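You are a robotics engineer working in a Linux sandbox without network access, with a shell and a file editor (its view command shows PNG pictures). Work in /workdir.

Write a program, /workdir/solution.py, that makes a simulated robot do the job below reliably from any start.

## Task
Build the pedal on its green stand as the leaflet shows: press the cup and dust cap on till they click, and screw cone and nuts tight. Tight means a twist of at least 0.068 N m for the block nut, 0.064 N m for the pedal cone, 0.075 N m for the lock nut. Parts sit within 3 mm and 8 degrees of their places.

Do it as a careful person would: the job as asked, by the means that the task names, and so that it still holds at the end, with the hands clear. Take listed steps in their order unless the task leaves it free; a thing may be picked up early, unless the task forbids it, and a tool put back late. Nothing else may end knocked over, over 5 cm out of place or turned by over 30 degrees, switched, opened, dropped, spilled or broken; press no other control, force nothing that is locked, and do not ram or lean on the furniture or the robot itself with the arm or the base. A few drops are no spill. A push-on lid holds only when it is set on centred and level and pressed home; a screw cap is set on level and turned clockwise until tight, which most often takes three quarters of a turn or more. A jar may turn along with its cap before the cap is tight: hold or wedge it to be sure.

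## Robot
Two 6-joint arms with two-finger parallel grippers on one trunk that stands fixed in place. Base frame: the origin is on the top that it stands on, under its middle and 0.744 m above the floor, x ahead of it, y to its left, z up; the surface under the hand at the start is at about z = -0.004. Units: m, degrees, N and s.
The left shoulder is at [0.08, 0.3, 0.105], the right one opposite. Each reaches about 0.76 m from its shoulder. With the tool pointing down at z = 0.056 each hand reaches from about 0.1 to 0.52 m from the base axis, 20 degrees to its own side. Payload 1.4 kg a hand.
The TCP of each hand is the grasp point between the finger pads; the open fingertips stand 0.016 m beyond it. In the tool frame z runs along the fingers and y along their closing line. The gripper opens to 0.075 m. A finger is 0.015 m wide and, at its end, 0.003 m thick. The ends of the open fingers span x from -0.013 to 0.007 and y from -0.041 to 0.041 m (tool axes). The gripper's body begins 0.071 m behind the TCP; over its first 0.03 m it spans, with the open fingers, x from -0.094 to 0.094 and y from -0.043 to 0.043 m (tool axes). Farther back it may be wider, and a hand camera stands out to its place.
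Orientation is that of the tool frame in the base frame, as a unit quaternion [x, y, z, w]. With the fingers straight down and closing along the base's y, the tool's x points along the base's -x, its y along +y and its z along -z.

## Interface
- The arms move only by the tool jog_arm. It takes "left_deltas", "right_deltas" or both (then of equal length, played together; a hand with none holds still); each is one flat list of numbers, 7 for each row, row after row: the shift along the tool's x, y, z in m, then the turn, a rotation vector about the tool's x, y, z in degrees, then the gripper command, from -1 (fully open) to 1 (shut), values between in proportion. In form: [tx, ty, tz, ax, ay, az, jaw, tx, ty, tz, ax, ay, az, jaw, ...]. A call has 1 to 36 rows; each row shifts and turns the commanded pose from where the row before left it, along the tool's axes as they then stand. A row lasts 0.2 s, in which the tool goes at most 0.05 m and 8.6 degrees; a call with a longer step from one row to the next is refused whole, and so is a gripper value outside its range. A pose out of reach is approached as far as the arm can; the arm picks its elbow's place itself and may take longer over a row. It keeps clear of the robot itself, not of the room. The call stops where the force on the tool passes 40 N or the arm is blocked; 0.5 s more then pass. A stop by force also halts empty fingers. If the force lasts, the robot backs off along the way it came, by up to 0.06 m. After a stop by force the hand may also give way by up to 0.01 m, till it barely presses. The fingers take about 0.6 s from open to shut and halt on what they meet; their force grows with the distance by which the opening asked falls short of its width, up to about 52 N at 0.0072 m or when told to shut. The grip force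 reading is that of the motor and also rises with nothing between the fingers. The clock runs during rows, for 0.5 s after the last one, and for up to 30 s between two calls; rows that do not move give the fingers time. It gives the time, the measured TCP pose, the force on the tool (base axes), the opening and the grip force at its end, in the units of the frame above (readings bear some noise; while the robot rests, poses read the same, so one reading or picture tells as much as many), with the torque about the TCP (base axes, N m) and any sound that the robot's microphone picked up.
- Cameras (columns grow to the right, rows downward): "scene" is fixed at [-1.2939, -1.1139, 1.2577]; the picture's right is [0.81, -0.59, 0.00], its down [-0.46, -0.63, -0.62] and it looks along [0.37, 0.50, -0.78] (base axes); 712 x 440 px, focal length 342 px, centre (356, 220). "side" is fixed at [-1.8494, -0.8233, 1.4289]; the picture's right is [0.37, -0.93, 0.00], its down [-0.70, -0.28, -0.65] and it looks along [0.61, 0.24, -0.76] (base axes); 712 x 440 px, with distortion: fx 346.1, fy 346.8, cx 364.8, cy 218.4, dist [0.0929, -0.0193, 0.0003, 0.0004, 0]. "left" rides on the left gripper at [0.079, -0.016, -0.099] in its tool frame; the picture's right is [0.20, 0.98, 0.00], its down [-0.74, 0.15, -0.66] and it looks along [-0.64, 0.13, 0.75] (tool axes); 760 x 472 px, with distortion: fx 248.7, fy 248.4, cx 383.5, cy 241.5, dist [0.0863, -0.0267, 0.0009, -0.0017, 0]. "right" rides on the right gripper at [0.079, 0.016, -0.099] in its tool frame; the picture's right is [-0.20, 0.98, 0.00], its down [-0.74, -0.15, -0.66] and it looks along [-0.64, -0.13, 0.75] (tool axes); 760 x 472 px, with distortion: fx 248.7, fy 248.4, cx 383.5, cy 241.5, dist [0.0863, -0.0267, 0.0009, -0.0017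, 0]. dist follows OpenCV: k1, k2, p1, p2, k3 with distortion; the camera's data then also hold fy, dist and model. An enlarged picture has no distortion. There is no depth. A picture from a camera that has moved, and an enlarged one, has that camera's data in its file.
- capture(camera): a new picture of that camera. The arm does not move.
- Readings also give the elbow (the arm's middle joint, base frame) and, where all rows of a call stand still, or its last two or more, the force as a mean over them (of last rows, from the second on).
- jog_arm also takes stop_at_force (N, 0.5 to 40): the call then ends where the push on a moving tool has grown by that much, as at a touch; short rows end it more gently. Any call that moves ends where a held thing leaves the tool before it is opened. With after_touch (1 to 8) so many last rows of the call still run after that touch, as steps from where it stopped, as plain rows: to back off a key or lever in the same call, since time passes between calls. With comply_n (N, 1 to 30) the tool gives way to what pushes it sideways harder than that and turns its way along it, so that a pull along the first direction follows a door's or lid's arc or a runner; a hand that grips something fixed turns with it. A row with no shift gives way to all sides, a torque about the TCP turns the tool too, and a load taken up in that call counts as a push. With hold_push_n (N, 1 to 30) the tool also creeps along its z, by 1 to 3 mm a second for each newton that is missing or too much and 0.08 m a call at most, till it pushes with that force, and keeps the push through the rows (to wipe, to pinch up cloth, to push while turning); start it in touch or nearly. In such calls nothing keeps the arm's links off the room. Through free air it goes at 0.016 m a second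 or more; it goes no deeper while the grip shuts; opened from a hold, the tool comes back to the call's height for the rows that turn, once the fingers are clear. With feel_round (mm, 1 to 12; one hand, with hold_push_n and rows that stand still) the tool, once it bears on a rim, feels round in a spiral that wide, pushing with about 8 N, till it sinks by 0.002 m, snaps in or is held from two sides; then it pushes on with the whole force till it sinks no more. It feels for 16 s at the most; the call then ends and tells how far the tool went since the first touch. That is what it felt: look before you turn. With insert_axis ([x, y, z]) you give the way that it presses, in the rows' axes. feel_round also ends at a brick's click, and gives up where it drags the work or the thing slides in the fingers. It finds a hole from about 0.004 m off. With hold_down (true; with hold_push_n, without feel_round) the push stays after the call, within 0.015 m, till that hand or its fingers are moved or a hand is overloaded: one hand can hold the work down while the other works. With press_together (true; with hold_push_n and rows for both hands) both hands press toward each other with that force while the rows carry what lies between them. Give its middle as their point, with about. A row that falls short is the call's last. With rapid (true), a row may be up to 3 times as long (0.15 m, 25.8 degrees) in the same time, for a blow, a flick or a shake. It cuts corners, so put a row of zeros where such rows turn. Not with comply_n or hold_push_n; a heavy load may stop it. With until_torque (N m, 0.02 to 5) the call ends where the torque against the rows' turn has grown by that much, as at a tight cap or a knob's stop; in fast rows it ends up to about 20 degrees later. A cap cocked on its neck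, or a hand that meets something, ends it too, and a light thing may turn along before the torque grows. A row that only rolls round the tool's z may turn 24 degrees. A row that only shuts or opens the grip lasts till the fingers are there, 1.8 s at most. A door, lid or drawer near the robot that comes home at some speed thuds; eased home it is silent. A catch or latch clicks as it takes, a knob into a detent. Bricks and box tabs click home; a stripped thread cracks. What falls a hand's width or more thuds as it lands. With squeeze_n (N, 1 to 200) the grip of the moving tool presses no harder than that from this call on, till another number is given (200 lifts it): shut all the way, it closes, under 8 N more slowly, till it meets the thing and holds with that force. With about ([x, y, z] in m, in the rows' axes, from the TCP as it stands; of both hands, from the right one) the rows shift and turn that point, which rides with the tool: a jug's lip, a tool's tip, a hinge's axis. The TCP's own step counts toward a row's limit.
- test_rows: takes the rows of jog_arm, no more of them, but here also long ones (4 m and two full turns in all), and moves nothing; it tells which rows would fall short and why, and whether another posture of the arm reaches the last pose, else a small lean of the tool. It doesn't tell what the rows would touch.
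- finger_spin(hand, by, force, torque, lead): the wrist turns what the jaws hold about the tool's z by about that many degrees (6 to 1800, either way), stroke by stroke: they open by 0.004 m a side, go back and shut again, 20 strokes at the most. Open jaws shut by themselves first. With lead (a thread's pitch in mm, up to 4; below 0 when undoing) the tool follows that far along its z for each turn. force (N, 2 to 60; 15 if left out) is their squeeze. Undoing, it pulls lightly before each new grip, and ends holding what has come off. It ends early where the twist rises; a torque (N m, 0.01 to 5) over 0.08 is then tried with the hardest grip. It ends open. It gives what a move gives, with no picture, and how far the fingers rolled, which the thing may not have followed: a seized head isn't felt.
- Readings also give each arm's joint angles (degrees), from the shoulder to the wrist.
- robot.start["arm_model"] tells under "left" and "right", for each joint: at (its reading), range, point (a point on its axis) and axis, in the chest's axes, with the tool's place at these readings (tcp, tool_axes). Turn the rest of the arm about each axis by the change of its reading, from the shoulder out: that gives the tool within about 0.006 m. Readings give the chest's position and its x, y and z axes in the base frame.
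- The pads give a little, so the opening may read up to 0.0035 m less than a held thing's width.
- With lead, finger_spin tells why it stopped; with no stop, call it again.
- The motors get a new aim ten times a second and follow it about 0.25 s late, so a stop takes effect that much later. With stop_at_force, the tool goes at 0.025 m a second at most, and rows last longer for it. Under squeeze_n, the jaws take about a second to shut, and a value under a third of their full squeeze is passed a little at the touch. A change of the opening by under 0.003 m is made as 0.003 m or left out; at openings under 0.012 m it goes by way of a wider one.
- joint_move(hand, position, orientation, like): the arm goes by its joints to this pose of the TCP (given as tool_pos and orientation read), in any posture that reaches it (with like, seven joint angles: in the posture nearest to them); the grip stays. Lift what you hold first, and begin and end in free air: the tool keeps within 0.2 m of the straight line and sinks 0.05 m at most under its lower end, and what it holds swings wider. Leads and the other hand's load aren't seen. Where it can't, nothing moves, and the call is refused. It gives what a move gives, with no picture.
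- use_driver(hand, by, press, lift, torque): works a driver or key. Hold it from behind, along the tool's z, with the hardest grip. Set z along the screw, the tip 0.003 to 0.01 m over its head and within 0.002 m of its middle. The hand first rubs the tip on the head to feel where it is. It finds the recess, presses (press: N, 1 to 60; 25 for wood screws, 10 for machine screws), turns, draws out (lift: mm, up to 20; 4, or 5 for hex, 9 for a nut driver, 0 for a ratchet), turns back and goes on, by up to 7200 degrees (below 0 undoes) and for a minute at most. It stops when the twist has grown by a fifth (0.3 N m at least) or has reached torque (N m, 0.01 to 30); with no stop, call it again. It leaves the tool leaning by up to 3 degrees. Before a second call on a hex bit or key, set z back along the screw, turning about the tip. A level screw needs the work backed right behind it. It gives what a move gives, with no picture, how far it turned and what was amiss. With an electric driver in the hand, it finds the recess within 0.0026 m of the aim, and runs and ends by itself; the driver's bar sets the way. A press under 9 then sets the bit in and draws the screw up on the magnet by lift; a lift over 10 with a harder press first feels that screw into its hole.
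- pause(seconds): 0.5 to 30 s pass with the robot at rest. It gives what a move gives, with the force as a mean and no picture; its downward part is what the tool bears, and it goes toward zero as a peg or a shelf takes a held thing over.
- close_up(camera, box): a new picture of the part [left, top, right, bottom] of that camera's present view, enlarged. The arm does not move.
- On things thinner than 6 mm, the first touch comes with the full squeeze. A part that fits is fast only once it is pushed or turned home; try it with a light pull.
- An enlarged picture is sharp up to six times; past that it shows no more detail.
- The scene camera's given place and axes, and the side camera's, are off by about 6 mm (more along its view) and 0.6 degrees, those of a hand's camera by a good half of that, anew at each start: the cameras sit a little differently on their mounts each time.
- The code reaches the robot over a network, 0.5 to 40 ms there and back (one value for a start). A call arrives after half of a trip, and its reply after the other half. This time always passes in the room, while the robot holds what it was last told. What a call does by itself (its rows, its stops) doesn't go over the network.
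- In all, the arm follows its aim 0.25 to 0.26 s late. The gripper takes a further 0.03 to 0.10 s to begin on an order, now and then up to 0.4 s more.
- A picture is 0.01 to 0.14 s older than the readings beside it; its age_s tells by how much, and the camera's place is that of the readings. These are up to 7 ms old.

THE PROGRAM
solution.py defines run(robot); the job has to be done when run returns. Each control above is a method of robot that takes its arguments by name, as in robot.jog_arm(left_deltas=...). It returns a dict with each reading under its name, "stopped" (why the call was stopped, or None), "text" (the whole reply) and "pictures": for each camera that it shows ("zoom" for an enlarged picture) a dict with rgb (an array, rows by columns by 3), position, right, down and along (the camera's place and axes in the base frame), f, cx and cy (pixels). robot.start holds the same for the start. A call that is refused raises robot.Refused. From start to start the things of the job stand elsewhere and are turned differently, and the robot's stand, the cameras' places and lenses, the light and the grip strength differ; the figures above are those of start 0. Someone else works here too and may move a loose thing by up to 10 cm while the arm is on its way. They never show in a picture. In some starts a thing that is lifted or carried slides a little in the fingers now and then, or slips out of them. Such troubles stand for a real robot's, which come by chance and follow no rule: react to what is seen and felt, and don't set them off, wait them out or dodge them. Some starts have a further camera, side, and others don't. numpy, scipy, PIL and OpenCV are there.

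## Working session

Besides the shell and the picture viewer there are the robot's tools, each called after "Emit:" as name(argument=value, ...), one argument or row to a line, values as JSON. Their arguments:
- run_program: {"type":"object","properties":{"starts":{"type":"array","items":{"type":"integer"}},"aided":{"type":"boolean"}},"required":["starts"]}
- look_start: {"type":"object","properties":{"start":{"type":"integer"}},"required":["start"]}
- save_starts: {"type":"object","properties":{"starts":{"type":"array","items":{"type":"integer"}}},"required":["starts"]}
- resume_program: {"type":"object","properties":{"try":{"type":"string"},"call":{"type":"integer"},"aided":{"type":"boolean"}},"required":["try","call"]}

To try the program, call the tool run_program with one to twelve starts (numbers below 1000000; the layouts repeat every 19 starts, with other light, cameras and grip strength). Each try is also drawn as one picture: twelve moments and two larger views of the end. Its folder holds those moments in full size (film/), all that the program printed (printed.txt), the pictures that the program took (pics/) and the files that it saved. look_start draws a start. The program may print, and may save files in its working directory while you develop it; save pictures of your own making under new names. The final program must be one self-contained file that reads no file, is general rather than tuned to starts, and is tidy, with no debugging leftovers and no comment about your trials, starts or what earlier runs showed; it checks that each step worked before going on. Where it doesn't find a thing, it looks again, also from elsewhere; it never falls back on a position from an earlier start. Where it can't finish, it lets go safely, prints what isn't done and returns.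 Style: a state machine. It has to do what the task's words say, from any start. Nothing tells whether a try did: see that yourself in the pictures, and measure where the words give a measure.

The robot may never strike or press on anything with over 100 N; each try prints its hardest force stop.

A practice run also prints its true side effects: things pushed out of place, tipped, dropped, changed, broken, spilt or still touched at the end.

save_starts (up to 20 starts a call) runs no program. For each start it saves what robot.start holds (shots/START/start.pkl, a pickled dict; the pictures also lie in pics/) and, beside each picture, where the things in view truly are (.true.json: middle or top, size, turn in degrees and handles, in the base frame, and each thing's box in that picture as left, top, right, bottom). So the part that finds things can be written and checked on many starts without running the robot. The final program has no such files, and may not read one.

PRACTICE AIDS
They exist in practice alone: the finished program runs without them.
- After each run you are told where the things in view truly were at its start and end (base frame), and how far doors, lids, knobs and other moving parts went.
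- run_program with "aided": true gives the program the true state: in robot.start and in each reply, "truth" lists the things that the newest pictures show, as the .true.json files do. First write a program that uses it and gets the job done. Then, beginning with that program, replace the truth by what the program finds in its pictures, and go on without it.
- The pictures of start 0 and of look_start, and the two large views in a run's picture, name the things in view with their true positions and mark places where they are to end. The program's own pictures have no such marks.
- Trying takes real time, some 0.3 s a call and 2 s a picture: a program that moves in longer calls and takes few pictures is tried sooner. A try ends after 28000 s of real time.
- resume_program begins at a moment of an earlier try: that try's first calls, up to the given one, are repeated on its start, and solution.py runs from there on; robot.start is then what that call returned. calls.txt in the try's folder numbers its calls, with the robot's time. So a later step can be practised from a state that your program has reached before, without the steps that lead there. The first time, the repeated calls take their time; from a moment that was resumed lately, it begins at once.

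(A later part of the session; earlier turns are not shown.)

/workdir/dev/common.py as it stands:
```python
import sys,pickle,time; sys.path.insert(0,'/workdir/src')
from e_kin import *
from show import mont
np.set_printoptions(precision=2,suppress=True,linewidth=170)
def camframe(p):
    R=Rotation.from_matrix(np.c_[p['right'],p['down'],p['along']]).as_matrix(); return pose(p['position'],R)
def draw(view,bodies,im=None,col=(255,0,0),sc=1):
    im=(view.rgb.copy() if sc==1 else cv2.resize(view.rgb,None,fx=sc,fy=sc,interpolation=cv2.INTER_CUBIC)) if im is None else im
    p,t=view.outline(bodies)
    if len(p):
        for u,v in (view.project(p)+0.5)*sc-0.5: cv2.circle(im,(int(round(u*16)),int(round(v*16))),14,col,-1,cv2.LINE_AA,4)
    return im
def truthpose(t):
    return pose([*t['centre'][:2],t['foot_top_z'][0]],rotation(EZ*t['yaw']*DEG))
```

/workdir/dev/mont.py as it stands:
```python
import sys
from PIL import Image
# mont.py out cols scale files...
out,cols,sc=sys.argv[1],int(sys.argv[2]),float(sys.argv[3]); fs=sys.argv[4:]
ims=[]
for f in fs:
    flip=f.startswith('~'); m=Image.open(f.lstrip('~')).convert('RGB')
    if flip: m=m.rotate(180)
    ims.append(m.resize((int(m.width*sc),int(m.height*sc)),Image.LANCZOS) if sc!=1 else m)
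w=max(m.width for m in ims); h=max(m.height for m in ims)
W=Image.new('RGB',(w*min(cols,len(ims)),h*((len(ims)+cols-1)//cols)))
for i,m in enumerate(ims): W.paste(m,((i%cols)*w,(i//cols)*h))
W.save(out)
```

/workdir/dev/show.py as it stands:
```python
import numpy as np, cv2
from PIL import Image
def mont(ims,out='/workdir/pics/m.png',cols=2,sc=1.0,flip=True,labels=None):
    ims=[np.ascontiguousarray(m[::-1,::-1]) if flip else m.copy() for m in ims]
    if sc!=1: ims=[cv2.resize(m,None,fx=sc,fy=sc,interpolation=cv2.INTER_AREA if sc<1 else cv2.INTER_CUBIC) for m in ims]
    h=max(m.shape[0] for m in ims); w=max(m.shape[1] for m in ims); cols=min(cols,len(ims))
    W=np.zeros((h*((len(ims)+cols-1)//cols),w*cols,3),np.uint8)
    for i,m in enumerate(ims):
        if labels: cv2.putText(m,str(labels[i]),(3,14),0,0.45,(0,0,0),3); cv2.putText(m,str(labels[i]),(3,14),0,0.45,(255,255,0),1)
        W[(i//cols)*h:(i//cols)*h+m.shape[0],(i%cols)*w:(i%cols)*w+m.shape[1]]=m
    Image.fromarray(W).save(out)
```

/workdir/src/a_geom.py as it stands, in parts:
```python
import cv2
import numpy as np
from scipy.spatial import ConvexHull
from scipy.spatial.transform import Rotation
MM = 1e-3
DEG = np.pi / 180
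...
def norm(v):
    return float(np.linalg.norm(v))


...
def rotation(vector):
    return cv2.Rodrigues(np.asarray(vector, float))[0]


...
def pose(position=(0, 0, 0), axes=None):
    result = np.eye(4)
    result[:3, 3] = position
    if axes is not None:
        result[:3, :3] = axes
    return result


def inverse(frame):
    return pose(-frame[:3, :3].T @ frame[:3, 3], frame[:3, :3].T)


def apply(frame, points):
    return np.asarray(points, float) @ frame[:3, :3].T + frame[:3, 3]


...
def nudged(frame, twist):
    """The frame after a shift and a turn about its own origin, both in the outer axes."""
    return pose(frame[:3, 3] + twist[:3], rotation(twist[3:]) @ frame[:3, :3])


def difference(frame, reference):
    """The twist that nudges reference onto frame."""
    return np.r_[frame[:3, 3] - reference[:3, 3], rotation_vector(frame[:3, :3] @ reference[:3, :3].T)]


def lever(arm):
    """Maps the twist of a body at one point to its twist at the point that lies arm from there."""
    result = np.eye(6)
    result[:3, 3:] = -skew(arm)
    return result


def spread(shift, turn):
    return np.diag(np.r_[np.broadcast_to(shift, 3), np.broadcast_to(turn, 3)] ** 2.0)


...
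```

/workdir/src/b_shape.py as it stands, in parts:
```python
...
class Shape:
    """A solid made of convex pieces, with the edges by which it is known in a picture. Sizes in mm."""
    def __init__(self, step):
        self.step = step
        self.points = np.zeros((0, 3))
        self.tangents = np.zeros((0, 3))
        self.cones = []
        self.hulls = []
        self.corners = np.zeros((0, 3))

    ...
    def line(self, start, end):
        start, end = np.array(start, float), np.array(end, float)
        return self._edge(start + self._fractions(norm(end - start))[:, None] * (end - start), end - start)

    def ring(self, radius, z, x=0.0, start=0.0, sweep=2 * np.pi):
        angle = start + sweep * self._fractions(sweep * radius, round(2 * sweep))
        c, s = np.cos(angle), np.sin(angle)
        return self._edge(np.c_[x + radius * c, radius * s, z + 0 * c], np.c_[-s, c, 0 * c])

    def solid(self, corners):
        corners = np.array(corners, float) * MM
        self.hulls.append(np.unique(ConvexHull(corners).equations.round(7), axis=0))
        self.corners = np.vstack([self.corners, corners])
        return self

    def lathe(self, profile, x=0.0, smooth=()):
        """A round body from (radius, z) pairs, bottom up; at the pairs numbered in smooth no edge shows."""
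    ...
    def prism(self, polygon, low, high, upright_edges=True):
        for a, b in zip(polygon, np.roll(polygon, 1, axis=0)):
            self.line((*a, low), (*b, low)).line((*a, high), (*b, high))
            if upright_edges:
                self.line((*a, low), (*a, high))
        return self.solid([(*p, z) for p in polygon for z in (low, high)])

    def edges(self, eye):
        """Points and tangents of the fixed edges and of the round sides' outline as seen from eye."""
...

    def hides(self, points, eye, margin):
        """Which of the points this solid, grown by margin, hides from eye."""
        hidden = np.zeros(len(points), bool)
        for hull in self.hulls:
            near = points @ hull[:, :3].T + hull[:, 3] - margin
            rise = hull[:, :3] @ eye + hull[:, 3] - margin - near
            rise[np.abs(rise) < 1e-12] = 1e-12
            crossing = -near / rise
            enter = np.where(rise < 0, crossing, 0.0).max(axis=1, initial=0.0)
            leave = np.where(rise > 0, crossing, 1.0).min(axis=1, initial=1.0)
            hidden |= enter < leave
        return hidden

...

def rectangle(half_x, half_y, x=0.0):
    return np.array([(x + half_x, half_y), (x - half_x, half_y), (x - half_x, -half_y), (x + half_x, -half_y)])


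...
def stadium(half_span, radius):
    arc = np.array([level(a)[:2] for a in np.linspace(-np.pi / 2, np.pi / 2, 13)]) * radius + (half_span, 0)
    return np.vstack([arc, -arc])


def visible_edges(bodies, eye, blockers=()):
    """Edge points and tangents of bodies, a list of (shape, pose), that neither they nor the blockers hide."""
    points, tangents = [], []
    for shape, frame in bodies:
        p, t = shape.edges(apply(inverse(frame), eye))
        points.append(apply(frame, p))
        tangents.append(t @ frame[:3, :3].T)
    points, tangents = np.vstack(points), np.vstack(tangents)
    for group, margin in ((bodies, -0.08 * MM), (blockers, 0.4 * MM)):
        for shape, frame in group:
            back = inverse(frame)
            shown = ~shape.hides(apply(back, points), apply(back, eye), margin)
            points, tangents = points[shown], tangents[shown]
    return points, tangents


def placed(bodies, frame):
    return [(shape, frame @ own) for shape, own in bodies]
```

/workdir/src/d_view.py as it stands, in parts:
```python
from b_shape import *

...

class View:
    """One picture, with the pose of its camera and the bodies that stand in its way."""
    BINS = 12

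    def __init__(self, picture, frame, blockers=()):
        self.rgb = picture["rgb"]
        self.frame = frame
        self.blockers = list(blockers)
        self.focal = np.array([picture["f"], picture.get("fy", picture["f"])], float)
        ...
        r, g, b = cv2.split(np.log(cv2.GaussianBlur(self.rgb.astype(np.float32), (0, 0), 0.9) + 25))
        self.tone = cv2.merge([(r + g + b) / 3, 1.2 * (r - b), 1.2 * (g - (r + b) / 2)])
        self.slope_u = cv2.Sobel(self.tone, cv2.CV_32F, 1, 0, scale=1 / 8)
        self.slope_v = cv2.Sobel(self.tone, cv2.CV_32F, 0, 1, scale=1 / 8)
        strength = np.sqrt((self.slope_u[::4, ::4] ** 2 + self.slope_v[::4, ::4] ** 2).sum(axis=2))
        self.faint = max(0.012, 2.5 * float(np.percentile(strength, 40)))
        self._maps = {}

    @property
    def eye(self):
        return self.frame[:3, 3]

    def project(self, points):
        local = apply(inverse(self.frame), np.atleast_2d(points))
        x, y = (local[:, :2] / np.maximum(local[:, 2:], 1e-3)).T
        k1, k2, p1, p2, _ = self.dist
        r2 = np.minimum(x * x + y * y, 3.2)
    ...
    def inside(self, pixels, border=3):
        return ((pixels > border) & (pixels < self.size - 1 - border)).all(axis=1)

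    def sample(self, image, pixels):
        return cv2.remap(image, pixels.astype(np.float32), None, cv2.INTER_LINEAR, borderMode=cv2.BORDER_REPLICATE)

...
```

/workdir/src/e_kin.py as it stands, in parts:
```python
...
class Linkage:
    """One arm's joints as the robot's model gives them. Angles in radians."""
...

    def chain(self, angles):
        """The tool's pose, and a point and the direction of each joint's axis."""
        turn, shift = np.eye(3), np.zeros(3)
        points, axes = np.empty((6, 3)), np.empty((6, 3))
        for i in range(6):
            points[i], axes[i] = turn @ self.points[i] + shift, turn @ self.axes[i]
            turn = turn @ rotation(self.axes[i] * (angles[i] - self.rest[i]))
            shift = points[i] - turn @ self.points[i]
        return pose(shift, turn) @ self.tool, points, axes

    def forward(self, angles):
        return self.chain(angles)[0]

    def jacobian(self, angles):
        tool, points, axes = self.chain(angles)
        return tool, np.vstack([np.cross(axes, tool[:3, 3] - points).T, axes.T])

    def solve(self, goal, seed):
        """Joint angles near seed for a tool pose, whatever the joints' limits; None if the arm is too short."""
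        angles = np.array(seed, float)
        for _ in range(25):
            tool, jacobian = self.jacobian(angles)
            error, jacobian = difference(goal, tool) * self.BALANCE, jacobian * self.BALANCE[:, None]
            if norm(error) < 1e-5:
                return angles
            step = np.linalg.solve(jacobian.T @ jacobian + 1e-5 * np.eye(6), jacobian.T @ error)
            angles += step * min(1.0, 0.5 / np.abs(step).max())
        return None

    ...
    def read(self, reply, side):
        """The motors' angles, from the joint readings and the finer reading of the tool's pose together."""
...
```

```bash
cd /workdir && cat dev/exp2.py dev/exp3.py dev/an4.py dev/an5.py summ.py; python3 -c "
import pickle
s=pickle.load(open('shots/0/start.pkl','rb'))
print(s['arm_model']['left'])
print({k:(v if k!='rgb' else v.shape) for k,v in s['pictures']['left'].items()})
print(s['text'][:1500])
"
```

```text
import time,pickle
from PIL import Image
def quat(R): return [float(v) for v in Rot.from_matrix(R).as_quat()]
def proj(pic,p):
    d=np.asarray(p)-pic['position']; z=d@pic['along']
    x=(d@pic['right'])/z;y=(d@pic['down'])/z; r2=np.minimum(x*x+y*y,2.5); k=1+0.0863*r2-0.0267*r2*r2
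    return np.c_[pic['cx']+pic['f']*x*k, pic['cy']+pic['f']*y*k]
def run(robot):
    th=robot.start['truth']; S=[t for t in th if t['name']=='pedal stand'][0]
    S0=np.array([*S['centre'][:2],S['foot_top_z'][0]]); RS=rotm([0,0,1],S['yaw'])
    pts=np.array([[x,y,z] for x in(-.055,.055) for y in(-.04,.04) for z in(0,.02)]+[[0,0,.165]])@RS.T+S0
    log=[]; M={h:Model(robot.start,h) for h in('left','right')}; st={}; last={}
    def jm(h,p,R):
        last['r']=robot.joint_move(hand=h,position=np.asarray(p,float).tolist(),orientation=quat(R)); st[h]=M[h].ik(np.asarray(p,float),R)[0]
    def go(h,qc,jaw=-1,hold=2):
        n=int(np.ceil(np.abs(qc-st[h]).sum()/8+1e-6)); rows=[]
        p0,R0=M[h].fk(st[h])
        for k in range(1,n+1):
            p1,R1=M[h].fk(st[h]+(qc-st[h])*k/n)
            rows+=[[*(R0.T@(p1-p0)).tolist(),*np.degrees(Rot.from_matrix(R0.T@R1).as_rotvec()).tolist(),jaw]]; p0,R0=p1,R1
        rows+=[[0,0,0,0,0,0,jaw]]*hold
        for i in range(0,len(rows),36):
            last['r']=r=robot.jog_arm(**{h+'_deltas':sum(rows[i:i+36],[])})
            if r['stopped']: print('STOP',r['stopped'])
        st[h]=qc.copy()
    def rec(tag,h,pics):
        log.append(dict(tag=tag,hand=h,qc={k:v.copy() for k,v in st.items()},r={k:v for k,v in last['r'].items() if k not in('pictures','truth','text')},pics=pics))
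    def box(pic,P,m):
        uv=proj(pic,P); lo=np.maximum(uv.min(0)-m,0); hi=np.minimum(uv.max(0)+m,[760,472])
        return [int(lo[0]),int(lo[1]),int(hi[0]),int(hi[1])]
    def shot(tag,h,zooms):
        pic=robot.capture(camera=h)['pictures'][h]; pics=[pic]
        for P,m in zooms:
            try: pics.append(robot.close_up(camera=h,box=box(pic,P,m))['pictures']['zoom'])
            except robot.Refused as e: print(tag,e)
        rec(tag,h,pics); return pic
    jm('left',[0.33,0.3,0.22],toolR(0,30)); jm('right',[0.33,-0.3,0.22],toolR(0,30))
    for h,sg in(('left',1),('right',-1)):
        home=st[h].copy()
        # fingers at several openings
        for jaw in(-1,0,0.6,1):
            go(h,home,jaw,4)
            p,R=M[h].fk(np.array(last['r'][h+'_joint angles'])[M[h].IDX]); w=last['r'][h+'_gripper_width']/2
            shot('jaw',h,[(np.array([[0,-w,.016],[0,w,.016],[0,0,-.01]])@R.T+p,25)])
        az0=np.degrees(np.arctan2(S0[1]-0.3*sg,S0[0]-0.06))
        for daz,tilt,back,side,z,roll in[(0,30,.08,0,.2,0),(30,30,.08,0,.2,0),(-30,30,.08,0,.2,0),(0,45,.1,0,.2,0),(0,15,.1,0,.2,0),(0,30,.1,.08,.2,0),(0,30,.1,-.08,.2,0),(0,30,.05,0,.24,0),(0,35,.08,0,.21,25),(0,35,.08,0,.21,-25),(50*sg,30,.06,0,.21,0),(0,30,.0,0,.2,0),(0,30,.03,0,.19,0)]:
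            a=np.radians(az0+daz); f=np.array([np.cos(a),np.sin(a),0]); l=np.array([-f[1],f[0],0])
            q,m=M[h].ik(S0-back*f+side*l+[0,0,z],toolR(az0+daz,tilt,roll),st[h])
            if m<1: print('skip',h,daz,tilt,back,m); continue
            go(h,q)
            shot('view',h,[(pts,20),(np.array([[0,0,.165],[.026,0,.14],[-.026,0,.14]])@RS.T+S0,25)])
        if h=='left':
            q0=st[h].copy(); pic=robot.capture(camera=h)['pictures'][h]; b=box(pic,pts,25)
            for j,step in((0,0.7),(1,1),(2,1),(3,1.5),(4,1.5),(5,1.5)):
                for k in(-1,-2,-3,-2,-1,0,1,0):
                    q=q0.copy(); q[j]+=k*step; go(h,q,hold=1)
                    rec('sweep%d'%j,h,[robot.close_up(camera=h,box=b)['pictures']['zoom']])
        q,m=M[h].ik(M[h].fk(st[h])[0]+[0,0,.03],toolR(az0,35),st[h]); go(h,q)
        go(h,home)
    # each other's fingers
    q,m=M['right'].ik(np.array([0.30,-0.03,0.2]),toolR(30,20),st['right']); print(m); go('right',q,jaw=0)
    q,m=M['left'].ik(np.array([0.265,0.04,0.25]),toolR(-60,45),st['left']); print(m); go('left',q)
    shot('fingers','left',[(np.array([[0.30,-0.03,0.22]]),70),(np.array([[0.30,-0.03,0.2]]),40)])
    pickle.dump(dict(log=log,truth=th),open('log.pkl','wb'))
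    print('done')
import pickle
def run(robot):
    rng=np.random.default_rng(1); H=('left','right'); K={h:Linkage(robot.start,h) for h in H}; cmd={}; q0={}; q={}; log=[]
    for h,y in zip(H,(.3,-.3)):
        T=pose([.33,y*1.1,.2],hand_axes(0,30*DEG)); cmd[h]=T; q0[h]=K[h].solve(T,K[h].rest)
        r=robot.joint_move(hand=h,position=T[:3,3].tolist(),orientation=Rotation.from_matrix(T[:3,:3]).as_quat().tolist())
    lag=np.array([.45,.6,.7,1.0,.85,.85])*DEG
    for it in range(200):
        args={}; rec={}
        for h in H:
            q[h]=K[h].read(r,h)
            sg=np.where(np.abs(q[h]-q0[h])>2*DEG,-np.sign(q[h]-q0[h]),rng.choice([-1,1],6)); on=rng.random(6)<.65
            dq=rng.uniform(-.2,1.0,6)*DEG*(1 if it%5 else 1.8); kick=rng.choice([0,.4,.8])*DEG
            qc=q[h]+on*sg*(dq+lag); rows=[]
            for x in(q[h],qc+on*sg*kick,qc):
                T=K[h].forward(x); d=inverse(cmd[h])@T; cmd[h]=T; rows+=[*d[:3,3].tolist(),*(rotation_vector(d[:3,:3])/DEG).tolist(),-1]
            args[h+'_deltas']=rows; rec[h]=(q[h],qc,kick)
        pickle.dump(log,open("log.pkl","wb")); r=robot.jog_arm(**args)
        for h in H: log.append((h,*rec[h],K[h].read(r,h),r[h+'_wrist_force']+r[h+'_ft_torque']))
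    pickle.dump(log,open('log.pkl','wb'))
from common import *
from scipy.optimize import minimize
out=pickle.load(open('an2.pkl','rb'))
TIP=pose([0,0,.165])
for s in(4,6):
    L=[o for o in out[s] if o['tag'][:2]=='sw']; P=np.array([(o['F']@TIP)[:3,3] for o in L])/MM
    a=heading(L[0]['cam'][:3,2]); P=(P-P.mean(0))@rotation(EZ*a)
    for j in range(6): print(s,j,'lat',P[8*j:8*j+8,1].round(1),'fwd',P[8*j:8*j+8,0].round(1),'z',P[8*j:8*j+8,2].round(1))
# marginal likelihood of feature groups
names=['off','h1','h2','h4','sag','axis','len','baserot','mountp','mountr','noiseq','noisep','noiser']
data=[]
for s in(4,6):
  st=pickle.load(open(f'../shots/{s}/start.pkl','rb'))
  for h in('left','right'):
    K=Linkage(st,h); L=[o for o in out[s] if o['h']==h and o['tag']=='view']
    M=[inverse(K.forward(o['q']))@o['cam'] for o in L]; M0=nudged(M[0],np.median([difference(m,M[0]) for m in M],0))
    for o in L: o['q']=K.solve(o['cam']@inverse(M0),o['q']); o['T']=o['S']@inverse(o['rel'])@inverse(M0)
    off=np.mean([K.solve(o['T'],o['q'])-o['q'] for o in L],0)
    G={n:[] for n in names+['stand']}; Y=[]; Js=[]
    for o in L:
        q=o['q']; T,pts,ax=K.chain(q+off); J=K.jacobian(q+off)[1]; Js.append(J)
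        Y.append(difference(o['T'],T)+J@off)
        G['off'].append(J)
        for n,k in(('h1',1),('h2',2),('h4',4)): G[n].append(np.c_[J*np.sin(k*q),J*np.cos(k*q)])
        masses=[(1.5,(pts[1]+pts[2])/2,1),(1.0,(pts[2]+pts[3])/2,2),(0.5,pts[3],3),(1.2,apply(T,[-.04,0,-.12]),5)]
        tau=np.array([sum(ax[j]@np.cross(c-pts[j],-9.8*m*EZ) for m,c,k in masses if k>=j) for j in range(6)])
        G['sag'].append(J*tau*[1,1,1,3,3,3])
        G['axis'].append(np.hstack([lever(T[:3,3]-p)[:,3:] for p in pts[1:]]))
        G['len'].append(np.array([[*(pts[i+1]-pts[i]),0,0,0] for i in(1,2,3)]).T)
        G['baserot'].append(lever(T[:3,3]-pts[0])[:,3:])
        G['mountp'].append(np.vstack([T[:3,:3],np.zeros((3,3))])); G['mountr'].append(lever(-T[:3,:3]@M0[:3,3])[:,3:]@T[:3,:3])
        G['stand'].append(lever(T[:3,3]-o['S'][:3,3])*[.0004,.0004,.001,0,0,.005])
    data.append(({n:np.vstack(g) for n,g in G.items() if g},np.concatenate(Y),Js))
from scipy.linalg import block_diag
def cov(d,p):
    G,Y,Js=d
    return sum((p.get(n,1)**2)*g@g.T for n,g in G.items())+block_diag(*[p['noiseq']**2*J@J.T+spread(p['noisep'],p['noiser']) for J in Js])
def nll(x):
    p=dict(zip(names,np.exp(x))); return sum(d[1]@np.linalg.solve(C,d[1])+np.linalg.slogdet(C)[1] for d in data for C in[cov(d,p)])/2
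r=minimize(nll,np.log([.03,.01,.005,.001,.003,.003,.003,.003,.001,.004,.001,.0003,.001]),method='L-BFGS-B',bounds=[(-11,0)]*13)
p=dict(zip(names,np.exp(r.x))); print(r.fun,{k:round(float(v),5) for k,v in p.items()})
for d in data:
    Ci=np.linalg.inv(cov(d,p)); a=Ci@d[1]; E=np.array([np.linalg.solve(Ci[i:i+6,i:i+6],a[i:i+6]) for i in range(0,len(a),6)])
    print('LOO rms',np.sqrt((E**2).mean(0))/[MM,MM,MM,DEG,DEG,DEG])
from common import *
import glob
for f in sorted(glob.glob('../runs/007_*/log.pkl')):
    L=pickle.load(open(f,'rb')); print(f)
    for h in('left','right'):
        u=np.array([l[2]-l[1] for l in L if l[0]==h])/DEG; m=np.array([l[4]-l[1] for l in L if l[0]==h])/DEG; k=np.array([l[3] for l in L if l[0]==h])/DEG
        print(' ',h,' | '.join('%.2f %.2f s%.2f'%(np.mean((u-m)[(m[:,j]>.3)&(k==0),j]),np.mean((u-m)[(m[:,j]<-.3)&(k==0),j]),np.std((u-m)[(m[:,j]>.3)&(k==0),j])) for j in range(6)))
u=np.array([l[2]-l[1] for l in L])/DEG; m=np.array([l[4]-l[1] for l in L])/DEG; k=np.array([l[3] for l in L])/DEG
m=m*np.sign(u); u=np.abs(u)-[.45,.6,.7,1.0,.85,.85]
for j in range(5):
  for kk in(0,.4,.8):
    print(j,kk,' '.join('%5.2f+-%.2f'%(np.mean(x),np.std(x)) if len(x) else '      -    ' for a,b in((-.2,0),(0,.2),(.2,.4),(.4,.6),(.6,.8),(.8,1),(1,3)) for x in[(m-u)[(abs(k-kk)<.1)&(u[:,j]>a)&(u[:,j]<b),j]]))
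import json,glob,os,sys,numpy as np
for s in sorted(map(int,os.listdir('shots'))):
    if len(sys.argv)>1 and str(s) not in sys.argv[1:]: continue
    th=json.load(open(f'shots/{s}/pics/000_left.true.json'))['things']
    st=[t for t in th if t['name']=='pedal stand']
    print('== start',s, st[0]['centre'] if st else None, st[0]['yaw'] if st else None, st[0]['foot_top_z'] if st else None, st[0]['size'] if st else None)
    if not st: continue
    c=np.array(st[0]['centre']); a=np.radians(st[0]['yaw']); z0=st[0]['foot_top_z'][0]
    R=np.array([[np.cos(a),np.sin(a)],[-np.sin(a),np.cos(a)]])
    for t in th:
        if t['name']=='pedal stand':continue
        p=R@(np.array(t['centre'][:2])-c[:2])
        print('   %-28s'%t['name'], t['centre'], 'loc',np.round(p,3), t.get('size'), 'yaw',None if 'yaw' not in t else (t['yaw']-st[0]['yaw']+180)%360-180,'tilt',t.get('tilt'), None if 'foot_top_z' not in t else np.round(np.array(t['foot_top_z'])-z0,3))
{'at': [0.61, 24.9, 0.01, 75.29, 80.14, 89.18, 0.84], 'range': [[-148.0, 173.0], [-88.0, 118.0], [0.0, 0.0], [2.0, 175.0], [-88.0, 88.0], [2.0, 178.0], [-118.0, 118.0]], 'point': [[0.06, 0.3, -0.0409], [0.08, 0.2998, 0.0], [0.08, 0.2998, 0.0], [0.1912, 0.2986, 0.2395], [0.4429, 0.2959, 0.2552], [0.482, 0.2955, 0.1809], [0.4422, 0.2955, 0.1459]], 'axis': [[0.0, 0.0, -1.0], [0.0106, 0.9999, 0.0], [0.0, 0.0, 0.0], [0.0106, 0.9999, 0.0], [0.0106, 0.9999, 0.0], [0.9999, -0.0106, -0.0059], [0.0061, 0.0142, 0.9999]], 'slides': [False, False, False, False, False, False, False], 'tcp': [0.3974, 0.2934, 0.0152], 'tool_axes': [[-1.0, -0.0041, 0.0061], [-0.0042, 0.9999, -0.0141], [-0.0061, -0.0142, -0.9999]]}
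{'position': array([0.3212, 0.2795, 0.2209]), 'right': array([-0.208 ,  0.9781, -0.0116]), 'down': array([0.7413, 0.1655, 0.6505]), 'along': array([ 0.6381,  0.1267, -0.7595]), 'f': 248.7, 'cx': 383.5, 'cy': 241.5, 'fy': 248.4, 'dist': array([ 0.0863, -0.0267,  0.0009, -0.0017,  0.    ]), 'model': 'radial', 'age_s': 0.054, 'rgb': (472, 760, 3)}
clock: 0.0
left_tool_pos: [0.3974, 0.2934, 0.1202]
left_orientation: [-0.002, 1.0, -0.007, -0.004]
left_wrist_force: [0.7, -0.1, 0.1]
left_ft_torque: [-0.01, 0.03, 0.05]
left_gripper_width: 0.0751
left_grip_force: 0.1
left_joint angles: [0.6, 24.9, 0.0, 75.3, 80.1, 89.2, 0.8]
left_elbow: [0.191, 0.299, 0.3439]
right_tool_pos: [0.2928, -0.3738, 0.1264]
right_orientation: [0.005, 1.0, 0.006, 0.0]
right_wrist_force: [-0.8, 0.2, 1.0]
right_ft_torque: [0.01, 0.01, 0.01]
right_gripper_width: 0.0751
right_grip_force: 0.0
right_joint angles: [-15.4, 3.3, 0.0, 100.9, 76.0, 89.3, -14.8]
right_elbow: [0.094, -0.3091, 0.3691]
chest position: [-0.0, -0.0003, 0.105]
chest axes: [[1.0, 0.0, 0.0], [0.0, 1.0, 0.0], [0.0, 0.0, 1.0]]
```

View /workdir/start0/pics/000_scene.png

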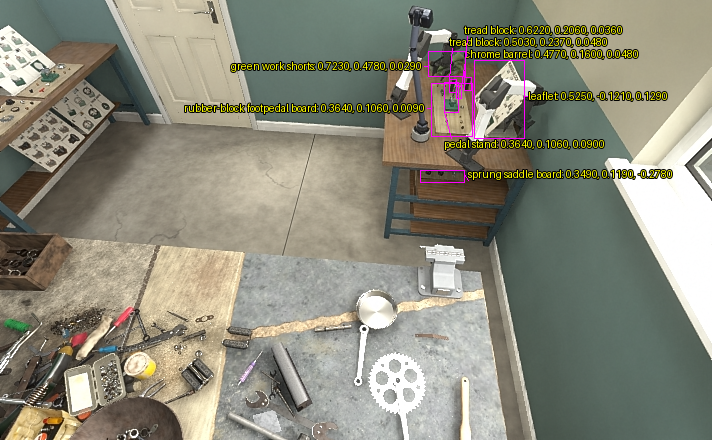

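```bash
cd /workdir && python3 dev/mont.py pics/m.png 2 1 ~shots/0/pics/000_left.png ~shots/0/pics/000_right.png ~shots/4/pics/000_left.png ~shots/4/pics/000_right.png; python3 summ.py 0 4; ls pics runs/00[2-5]*/pics | head -80
```

```text
== start 0 [0.364, 0.106, 0.09] -131.0 [0.008, 0.173] [0.11, 0.08, 0.165]
   chrome barrel                [0.477, 0.16, 0.048] loc [-0.115  0.05 ] [0.018, 0.018, 0.08] yaw 0.0 tilt 0 [0.   0.08]
   tread block                  [0.503, 0.237, 0.048] loc [-0.19   0.019] [0.024, 0.024, 0.08] yaw 77.0 tilt 0 [0.   0.08]
   tread block                  [0.622, 0.206, 0.036] loc [-0.245  0.129] [0.024, 0.024, 0.08] yaw -13.0 tilt 0 [-0.012  0.068]
   end plate                    [0.429, 0.249, 0.018] loc [-0.151 -0.045] [0.07, 0.028, 0.002] yaw 0.0 tilt 0 [0.009 0.011]
   ball cage                    [0.29, -0.055, 0.018] loc [0.17 0.05] [0.018, 0.017, 0.004] yaw 0.0 tilt 0 [0.008 0.012]
   block nut                    [0.507, 0.3, 0.017] loc [-0.24  -0.019] [0.01, 0.012, 0.007] yaw 0.0 tilt 0 [0.006 0.013]
   block nut                    [0.469, 0.333, 0.017] loc [-0.24 -0.07] [0.01, 0.012, 0.007] yaw 0.0 tilt 0 [0.006 0.013]
   pedal cup                    [0.409, 0.052, 0.015] loc [0.011 0.069] [0.026, 0.026, 0.014] yaw 130.0 tilt 0 [0.    0.014]
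   pedal cone                   [0.25, -0.1, 0.018] loc [0.23  0.049] [0.017, 0.016, 0.009] yaw 0.0 tilt 0 [0.005 0.014]
   dust cap                     [0.212, -0.184, 0.009] loc [0.319 0.076] [0.026, 0.026, 0.026] yaw 128.0 tilt 90 [-0.014  0.016]
   rubber-block footpedal board [0.364, 0.106, 0.009] loc [0. 0.] [0.56, 0.22, 0.026] yaw 0.0 tilt 0 [-0.012  0.014]
   leaflet                      [0.525, -0.121, 0.129] loc [0.066 0.27 ] [0.42, 0.193, 0.265] yaw 2.0 tilt 0 [-0.012  0.253]
   green work shorts            [0.723, 0.478, 0.029] loc [-0.516  0.027] None yaw None tilt None None
   sprung saddle board          [0.349, 0.119, -0.278] loc [ 0.   -0.02] [0.74, 0.28, 0.032] yaw 0.0 tilt 0 [-0.302 -0.27 ]
== start 4 [0.287, 0.067, 0.088] -98.0 [0.005, 0.17] [0.11, 0.08, 0.165]
   chrome barrel                [0.353, 0.174, 0.045] loc [-0.115  0.05 ] [0.018, 0.018, 0.08] yaw 0.0 tilt 0 [0.   0.08]
   tread block                  [0.186, 0.045, 0.045] loc [ 0.036 -0.097] [0.024, 0.024, 0.08] yaw -58.0 tilt 0 [0.   0.08]
   tread block                  [0.378, 0.329, 0.045] loc [-0.272  0.054] [0.024, 0.024, 0.08] yaw 136.0 tilt 0 [0.   0.08]
   block nut                    [0.302, 0.307, 0.015] loc [-0.24  -0.019] [0.01, 0.012, 0.007] yaw 0.0 tilt 0 [0.006 0.013]
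   pedal cup                    [0.369, -0.04, 0.012] loc [0.095 0.096] [0.026, 0.026, 0.014] yaw -69.0 tilt 0 [0.    0.014]
   dust cap                     [0.235, -0.227, 0.006] loc [ 0.298 -0.011] [0.026, 0.026, 0.026] yaw -85.0 tilt 0 [-0.012  0.014]
   leaflet                      [0.574, 0.111, 0.126] loc [-0.084  0.278] [0.42, 0.193, 0.265] yaw -6.0 tilt 0 [-0.012  0.254]
   rubber-block footpedal board [0.287, 0.067, 0.006] loc [0. 0.] [0.56, 0.22, 0.026] yaw 0.0 tilt 0 [-0.012  0.014]
   green work shorts            [0.386, 0.574, 0.027] loc [-0.516  0.027] None yaw None tilt None None
pics:
m.png
m2.png

runs/002_start6/pics:
000_left.json
000_left.png
000_right.json
000_right.png
000_scene.json
000_scene.png
000_side.json
000_side.png
001_zoom.json
001_zoom.png
003_right.json
003_right.png
004_zoom.json
004_zoom.png
005_zoom.json
005_zoom.png
006_zoom.json
006_zoom.png
008_right.json
008_right.png
009_zoom.json
009_zoom.png
010_zoom.json
010_zoom.png
012_left.json
012_left.png
013_zoom.json
013_zoom.png

runs/003_start6/pics:
000_left.json
000_left.png
000_right.json
000_right.png
000_scene.json
000_scene.png
000_side.json
000_side.png
003_zoom.json
003_zoom.png
004_zoom.json
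004_zoom.png
005_zoom.json
005_zoom.png
006_zoom.json
006_zoom.png
011_left.json
011_left.png
012_zoom.json
012_zoom.png
013_zoom.json
013_zoom.png
014_zoom.json
014_zoom.png
015_zoom.json
015_zoom.png

runs/004_start6/pics:
000_left.json
000_left.png
000_right.json
000_right.png
000_scene.json
000_scene.png
000_side.json
000_side.png

runs/005_start4/pics:
000_left.json
000_left.png
000_right.json
000_right.png
000_scene.json
000_scene.png
000_side.json
```

View /workdir/pics/m.png

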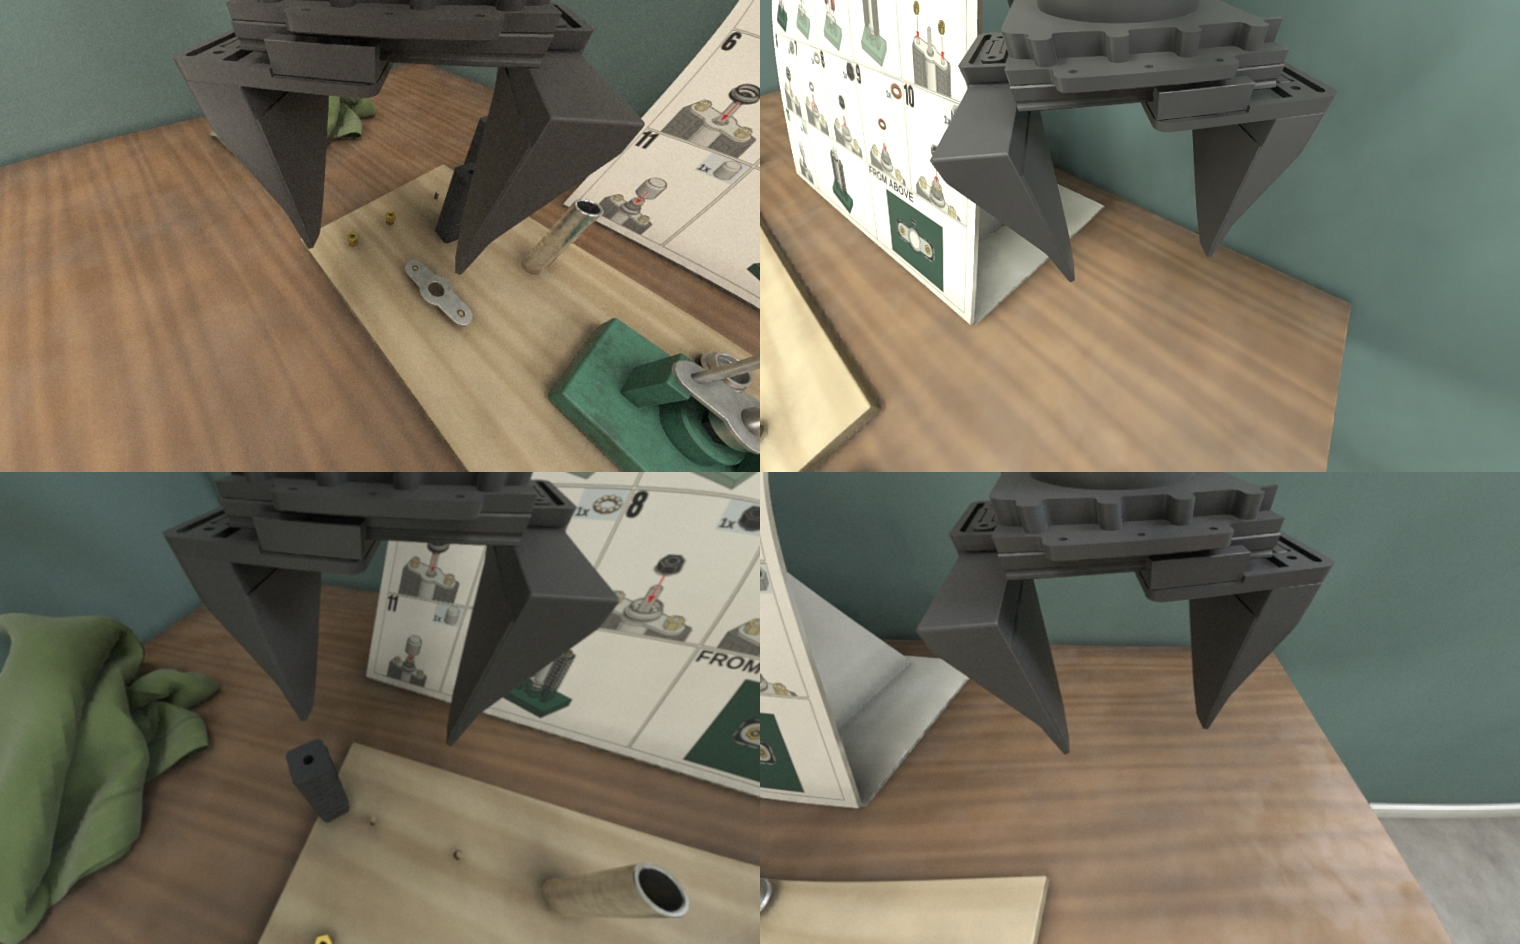

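```bash
cd /workdir && python3 - <<'E'
import re
s=open('src/d_view.py').read()
old=s[s.index('class View:'):s.index('    @property')]
new='''class Camera:
    """A lens at a pose, with the bodies that stand in its way."""

    def __init__(self, picture, frame, blockers=()):
        self.frame = frame
        self.blockers = list(blockers)
        self.focal = np.array([picture["f"], picture.get("fy", picture["f"])], float)
        self.centre = np.array([picture["cx"], picture["cy"]], float) - 0.5
        self.dist = np.array(picture.get("dist", np.zeros(5)), float)
        self.size = np.array(picture["rgb"].shape[1::-1])

'''
s=s.replace(old,new)
s=s.replace('''    def sample(self, image, pixels):''','''    def sees(self, points, border=3):
        return self.inside(self.project(points), border) & ~hidden(points, self.eye, self.blockers, 0.4 * MM)


class View(Camera):
    """One picture and the camera that took it."""
    BINS = 12

    def __init__(self, picture, frame, blockers=()):
        super().__init__(picture, frame, blockers)
        self.rgb = picture["rgb"]
        r, g, b = cv2.split(np.log(cv2.GaussianBlur(self.rgb.astype(np.float32), (0, 0), 0.9) + 25))
        self.tone = cv2.merge([(r + g + b) / 3, 1.2 * (r - b), 1.2 * (g - (r + b) / 2)])
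        self.slope_u = cv2.Sobel(self.tone, cv2.CV_32F, 1, 0, scale=1 / 8)
        self.slope_v = cv2.Sobel(self.tone, cv2.CV_32F, 0, 1, scale=1 / 8)
        strength = np.sqrt((self.slope_u[::4, ::4] ** 2 + self.slope_v[::4, ::4] ** 2).sum(axis=2))
        self.faint = max(0.012, 2.5 * float(np.percentile(strength, 40)))
        self._maps = {}

    def sample(self, image, pixels):''')
s=s.replace('from b_shape import *','from c_kit import *')
open('src/d_view.py','w').write(s)

s=open('src/b_shape.py').read()
old=s[s.index('def visible_edges'):s.index('def placed')]
new='''def hidden(points, eye, bodies, margin):
    """Which of the points the bodies, a list of (shape, pose), hide from eye."""
    result = np.zeros(len(points), bool)
    for shape, frame in bodies:
        back = inverse(frame)
        result |= shape.hides(apply(back, points), apply(back, eye), margin)
    return result


def visible_edges(bodies, eye, blockers=()):
    """Edge points and tangents of the bodies that neither they nor the blockers hide."""
    points, tangents = [], []
    for shape, frame in bodies:
        p, t = shape.edges(apply(inverse(frame), eye))
        points.append(apply(frame, p))
        tangents.append(t @ frame[:3, :3].T)
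    points, tangents = np.vstack(points), np.vstack(tangents)
    for group, margin in ((bodies, -0.08 * MM), (blockers, 0.4 * MM)):
        shown = ~hidden(points, eye, group, margin)
        points, tangents = points[shown], tangents[shown]
    return points, tangents


def clearance(bodies, others, enough):
    """The least distance between two lists of bodies, or enough if it is more than that."""
    for shape, frame in bodies:
        for other, other_frame in others:
            between = inverse(other_frame) @ frame
            if other.box_gap(apply(between, shape.middle)) - shape.radius < enough:
                enough = other.gap(apply(between, shape.wires), enough)
                enough = shape.gap(apply(inverse(between), other.wires), enough)
    return enough


'''
s=s.replace(old,new)
old=s[s.index('    def hides('):s.index('def rectangle')]
new='''    @cached_property
    def box(self):
        return self.corners.min(axis=0), self.corners.max(axis=0)

    @cached_property
    def middle(self):
        return sum(self.box) / 2

    @cached_property
    def radius(self):
        return float(np.linalg.norm(self.corners - self.middle, axis=1).max())

    @cached_property
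    def wires(self):
        """Points along all edges of the convex pieces."""
        spacing, points = np.clip(self.radius / 16, 3 * MM, 15 * MM), [self.corners]
        for hull in self.pieces:
            for face, corners in enumerate(hull.simplices):
                for k, neighbour in enumerate(hull.neighbors[face]):
                    if neighbour > face and hull.equations[face, :3] @ hull.equations[neighbour, :3] < 0.999:
                        start, end = hull.points[np.delete(corners, k)]
                        points.append(np.linspace(start, end, int(norm(end - start) / spacing) + 2)[1:-1])
        points = np.vstack(points)
        return points[np.unique(np.round(2 * points / spacing), axis=0, return_index=True)[1]]

    def hides(self, points, eye, margin):
        """Which of the points this solid, grown by margin, hides from eye."""
        result = np.zeros(len(points), bool)
        sight = eye - points
        nearest = np.clip(((self.middle - points) * sight).sum(axis=1) / (sight ** 2).sum(axis=1), 0, 1)
        passing = np.linalg.norm(points + nearest[:, None] * sight - self.middle, axis=1) < self.radius + margin
        points = points[passing]
        for hull in self.hulls if len(points) else ():
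            near = points @ hull[:, :3].T + hull[:, 3] - margin
            rise = hull[:, :3] @ eye + hull[:, 3] - margin - near
            rise[np.abs(rise) < 1e-12] = 1e-12
            crossing = -near / rise
            enter = np.where(rise < 0, crossing, 0.0).max(axis=1, initial=0.0)
            leave = np.where(rise > 0, crossing, 1.0).min(axis=1, initial=1.0)
            result[passing] |= enter < leave
        return result

    def box_gap(self, points):
        return np.linalg.norm(points - np.clip(points, *self.box), axis=-1)

    def gap(self, points, enough):
        """About the least distance between the points and this solid, or enough if it is more than that."""
        points = points[self.box_gap(points) <= max(enough, 0)]
        return min((points @ hull[:, :3].T + hull[:, 3]).max(axis=1).min(initial=enough) for hull in self.hulls)


'''
s=s.replace(old,new)
s=s.replace('''        self.hulls = []
''','''        self.pieces = []
        self.hulls = []
''')
s=s.replace('''        self.hulls.append(np.unique(ConvexHull(corners).equations.round(7), axis=0))
''','''        self.pieces.append(ConvexHull(corners))
        self.hulls.append(np.unique(self.pieces[-1].equations.round(7), axis=0))
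''')
open('src/b_shape.py','w').write(s)
s=open('src/a_geom.py').read()
s=s.replace('import cv2\n','import copy\nimport itertools\nfrom functools import cached_property\n\nimport cv2\n',1)
open('src/a_geom.py','w').write(s)
E
cat > src/c_kit.py <<'E'
from b_shape import *


# ---------------------------------------------------------------- the robot's and the kit's bodies

def finger_shape(side):
    """One finger in the hand's axes, with its pad in the plane y = 0."""
    shape = Shape(1).line((-4.3, 0, 16), (-37.9, 0.27 * side, -21))
    shape.line((6.5, 3.15 * side, 15), (7.2, 7.6 * side, -11.3)).line((7.2, 7.6 * side, -11.3), (7.4, 11.5 * side, -21))
    shape.step = 0.3
    shape.line((6.5, 0, 16), (-4.3, 0, 16)).line((6.5, 0, 16), (6.5, 2.5 * side, 16))
    sections = [(16, -4.3, 6.5, 3.0), (-11.3, -29.1, 7.2, 7.6), (-21, -37.9, 7.4, 11.5), (-56, -72, 8, 28), (-71, -88, 8, 8)]
    for pair in zip(sections, sections[1:]):
        shape.solid([(x, y * side, z) for z, far, near, thick in pair for x in (far, near) for y in (0, thick)])
    return shape


def box_shape(x, y, z):
    return Shape(10).solid(list(itertools.product(x, y, z)))


def add_plate(shape, low, high):
    """The outline that both plates of the pedal have."""
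    neck = np.arcsin(9.1 / 14.1)
    for z, side in itertools.product((low, high), (-1, 1)):
        shape.ring(9.1, z, 26 * side, -side * np.pi / 2, np.pi)
        shape.ring(14.1, z, 0, neck + (side < 0) * np.pi, np.pi - 2 * neck)
        for y in (-9.1, 9.1):
            shape.line((14.1 * side * np.cos(neck), y, z), (26 * side, y, z))
    shape.solid([(*p, z) for p in stadium(26, 9.1) for z in (low, high)])
    return shape.lathe([(14.1, low), (14.1, high)], smooth=(0, 1))


def stand_shape():
    shape = Shape(2).prism(rectangle(54.7, 39.7), 2.5, 18.6).lathe([(16, 18.6), (16, 34.1)])
    for side in (-1, 1):
        shape.prism(rectangle(4.9, 11.7, 29 * side), 18.6, 52.6)
    shape.step = 1.2
    for side in (-1, 1):
        shape.lathe([(2.5, 55.5), (2.5, 137.6), (2.5, 146.75), (1.45, 148)], 26 * side, smooth=(2,))
    shape.lathe([(4.5, 65), (4.5, 138), (3.9, 139), (3.9, 163.5), (2.9, 165)], smooth=(0, 2, 3))
    return add_plate(shape, 53, 55.5)


FINGERS = {side: finger_shape(side) for side in (-1, 1)}
PALM = box_shape((-94, 8), (-45, 45), (-100, -71)).lathe([(38, -195), (38, -100)], -44)
CAMERA_CASE = box_shape((-22, 22), (-22, 50), (-26, -1))
LINK_RADII = (45, 42, 38)
POLE = Shape(10).lathe([(50, -10), (50, 30)]).lathe([(25, 30), (25, 700)])
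STAND = stand_shape()
BOARD_HALF = np.array([280, 110]) * MM
TABLE_LEVEL = -12 * MM
BOARD = Shape(8).prism(rectangle(*BOARD_HALF / MM), TABLE_LEVEL / MM, 0)
HERE = np.eye(4)
E
python3 - <<'E'
s=open('/workdir/src/e_kin.py').read()
old=s[s.index('    def chain('):s.index('    def solve(')]
new='''    def chain(self, angles):
        """The tool's pose, a point on each joint's axis, and how each link has turned from its rest."""
        turns, points, shift = [np.eye(3)], np.empty((6, 3)), np.zeros(3)
        for i in range(6):
            points[i] = turns[i] @ self.points[i] + shift
            turns.append(turns[i] @ rotation(self.axes[i] * (angles[i] - self.rest[i])))
            shift = points[i] - turns[-1] @ self.points[i]
        return pose(shift, turns[-1]) @ self.tool, points, np.array(turns)

    def forward(self, angles):
        return self.chain(angles)[0]

    def jacobian(self, angles):
        tool, points, turns = self.chain(angles)
        axes = np.einsum("ijk,ik->ij", turns[:6], self.axes)
        return tool, np.vstack([np.cross(axes, tool[:3, 3] - points).T, axes.T])

'''
s=s.replace(old,new)
s+='''
    def bent(self, flaws, frame=HERE):
        """A copy that stands at frame and is nudged by one row of flaws at each joint and at the tool."""
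        result = copy.deepcopy(self)
        for i, pivot in enumerate([*self.points, self.tool[:3, 3]]):
            frame = frame @ nudged(pose(pivot), flaws[i]) @ pose(-pivot)
            if i < 6:
                result.points[i], result.axes[i] = apply(frame, pivot), frame[:3, :3] @ self.axes[i]
        result.tool = frame @ self.tool
        return result

    def likely_flaws(self):
        """The covariance of the flaws of a light arm."""
        blocks = [spread(20 * MM, np.array([1.5, 1.5, 4]) * DEG)]
        for link, axis in zip(np.diff(self.points, axis=0), self.axes[1:]):
            blocks.append(spread(0.5 * MM, 0.6 * DEG) + block_diag(np.outer(link, link) * 0.02 ** 2,
                                                                   np.outer(axis, axis) * (2.2 * DEG) ** 2))
        return block_diag(*blocks, spread(3 * MM, 0.5 * DEG))

    def calibrated(self, sightings):
        """The bent copy that best explains the sightings: (motor angles, true tool pose, its covariance)."""
        prior, flaws = np.linalg.inv(self.likely_flaws()), np.zeros((7, 6))
        for _ in range(5):
            linkage, normal, pull = self.bent(flaws), prior.copy(), -prior @ flaws.ravel()
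            for angles, seen, covariance in sightings:
                tool, points, turns = linkage.chain(angles)
                rows = np.hstack([lever(tool[:3, 3] - pivot) @ np.kron(np.eye(2), turn)
                                  for pivot, turn in zip([*points, tool[:3, 3]], turns)])
                weighted = np.linalg.solve(covariance, rows).T
                normal += weighted @ rows
                pull += weighted @ difference(seen, tool)
            flaws = flaws + np.linalg.solve(normal, pull).reshape(7, 6)
        return self.bent(flaws)
'''
open('/workdir/src/e_kin.py','w').write(s)
s=open('/workdir/src/a_geom.py').read()
s=s.replace('from scipy.spatial import ConvexHull','from scipy.linalg import block_diag\nfrom scipy.spatial import ConvexHull')
open('/workdir/src/a_geom.py','w').write(s)
E
cd dev && python3 - <<'E'
from common import *
import json,glob
for s in sorted(map(int,__import__('os').listdir('../shots'))):
    st=pickle.load(open(f'../shots/{s}/start.pkl','rb'))
    th={}
    for f in glob.glob(f'../shots/{s}/pics/*.true.json'):
        for t in json.load(open(f))['things']: th[t['name']]=t
    K={h:Linkage(st,h) for h in('left','right')}
    print(s,'stand',th['pedal stand']['centre'][:2],th['pedal stand']['yaw'],'leaf',th['leaflet']['centre'][:2],th['leaflet']['yaw'],'L',np.array(st['left_tool_pos']),'R',np.array(st['right_tool_pos']),[n for n in th if n not in('pedal stand','leaflet','chrome barrel','tread block','end plate','ball cage','block nut','pedal cup','pedal cone','dust cap','rubber-block footpedal board','green work shorts','copper washer','lock nut','sprung saddle board')])
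k=K['left']
for q in ([0,-10,80,86,90,0],[0,-20,90,86,90,0],[0,-20,80,86,90,0],[0,-30,90,86,90,0],[0,-30,100,86,90,0],[0,0,60,86,90,0],[0,-10,70,86,90,0],[0,-45,105,86,90,0]):
    T,p,_=k.chain(np.array(q)*DEG); print(q,T[:3,3],'tilt',np.degrees(np.arcsin(T[0,2])).round(),'cam',apply(T,[.079,0,-.099]),'elbow',p[2])
E
```

```text
0 stand [0.364, 0.106] -131.0 leaf [0.525, -0.121] -129.0 L [0.4  0.29 0.12] R [ 0.29 -0.37  0.13] []
1 stand [0.358, 0.115] -132.0 leaf [0.556, -0.057] -125.0 L [0.4  0.29 0.12] R [ 0.31 -0.29  0.13] ['nose spring']
2 stand [0.333, 0.12] -129.0 leaf [0.54, -0.08] -125.0 L [0.4  0.29 0.11] R [ 0.31 -0.29  0.13] ['nose spring']
4 stand [0.287, 0.067] -98.0 leaf [0.574, 0.111] -104.0 L [0.4  0.29 0.12] R [ 0.4  -0.29  0.12] []
5 stand [0.362, 0.091] -125.0 leaf [0.546, -0.129] -124.0 L [0.4  0.29 0.12] R [ 0.3  -0.29  0.13] ['nose spring', 'saddle spring']
6 stand [0.372, 0.06] -95.0 leaf [0.635, -0.035] -90.0 L [0.4  0.29 0.13] R [ 0.4  -0.29  0.12] []
7 stand [0.323, 0.1] -122.0 leaf [0.531, -0.046] -119.0 L [0.4  0.29 0.12] R [ 0.31 -0.29  0.13] ['nose spring', 'reflector bracket', 'saddle top']
8 stand [0.469, 0.069] -168.0 leaf [0.572, -0.158] -169.0 L [0.4  0.29 0.11] R [ 0.31 -0.29  0.18] []
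10 stand [0.346, 0.094] -123.0 leaf [0.529, -0.1] -124.0 L [0.4  0.29 0.12] R [ 0.31 -0.29  0.13] []
11 stand [0.337, 0.033] -95.0 leaf [0.621, -0.036] -93.0 L [0.4  0.29 0.12] R [ 0.4  -0.29  0.12] []
14 stand [0.357, 0.117] -143.0 leaf [0.519, -0.096] -141.0 L [0.4  0.29 0.12] R [ 0.31 -0.3   0.18] []
15 stand [0.308, 0.115] -125.0 leaf [0.507, -0.062] -129.0 L [0.4  0.29 0.14] R [ 0.31 -0.29  0.18] []
16 stand [0.368, 0.017] -101.0 leaf [0.596, -0.128] -94.0 L [0.4  0.29 0.12] R [ 0.4  -0.29  0.12] ['nose spring', 'saddle spring']
18 stand [0.359, 0.0] -98.0 leaf [0.621, -0.013] -108.0 L [0.4  0.29 0.12] R [ 0.4  -0.29  0.12] []
19 stand [0.364, 0.106] -131.0 leaf [0.522, -0.121] -129.0 L [0.4  0.29 0.13] R [ 0.29 -0.37  0.13] []
[0, -10, 80, 86, 90, 0] [0.3  0.3  0.27] tilt 24.0 cam [0.19 0.3  0.33] elbow [0.03 0.3  0.36]
[0, -20, 90, 86, 90, 0] [0.26 0.3  0.26] tilt 24.0 cam [0.14 0.3  0.31] elbow [-0.01  0.3   0.35]
[0, -20, 80, 86, 90, 0] [0.27 0.3  0.3 ] tilt 34.0 cam [0.15 0.3  0.34] elbow [-0.01  0.3   0.35]
[0, -30, 90, 86, 90, 0] [0.23 0.3  0.28] tilt 34.0 cam [0.11 0.3  0.32] elbow [-0.05  0.3   0.33]
[0, -30, 100, 86, 90, 0] [0.22 0.3  0.24] tilt 24.0 cam [0.1  0.3  0.29] elbow [-0.05  0.3   0.33]
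[0, 0, 60, 86, 90, 0] [0.36 0.3  0.32] tilt 34.0 cam [0.24 0.3  0.36] elbow [0.08 0.3  0.37]
[0, -10, 70, 86, 90, 0] [0.31 0.3  0.32] tilt 34.0 cam [0.19 0.3  0.35] elbow [0.03 0.3  0.36]
[0, -45, 105, 86, 90, 0] [0.17 0.3  0.24] tilt 34.0 cam [0.05 0.3  0.28] elbow [-0.11  0.3   0.29]
```

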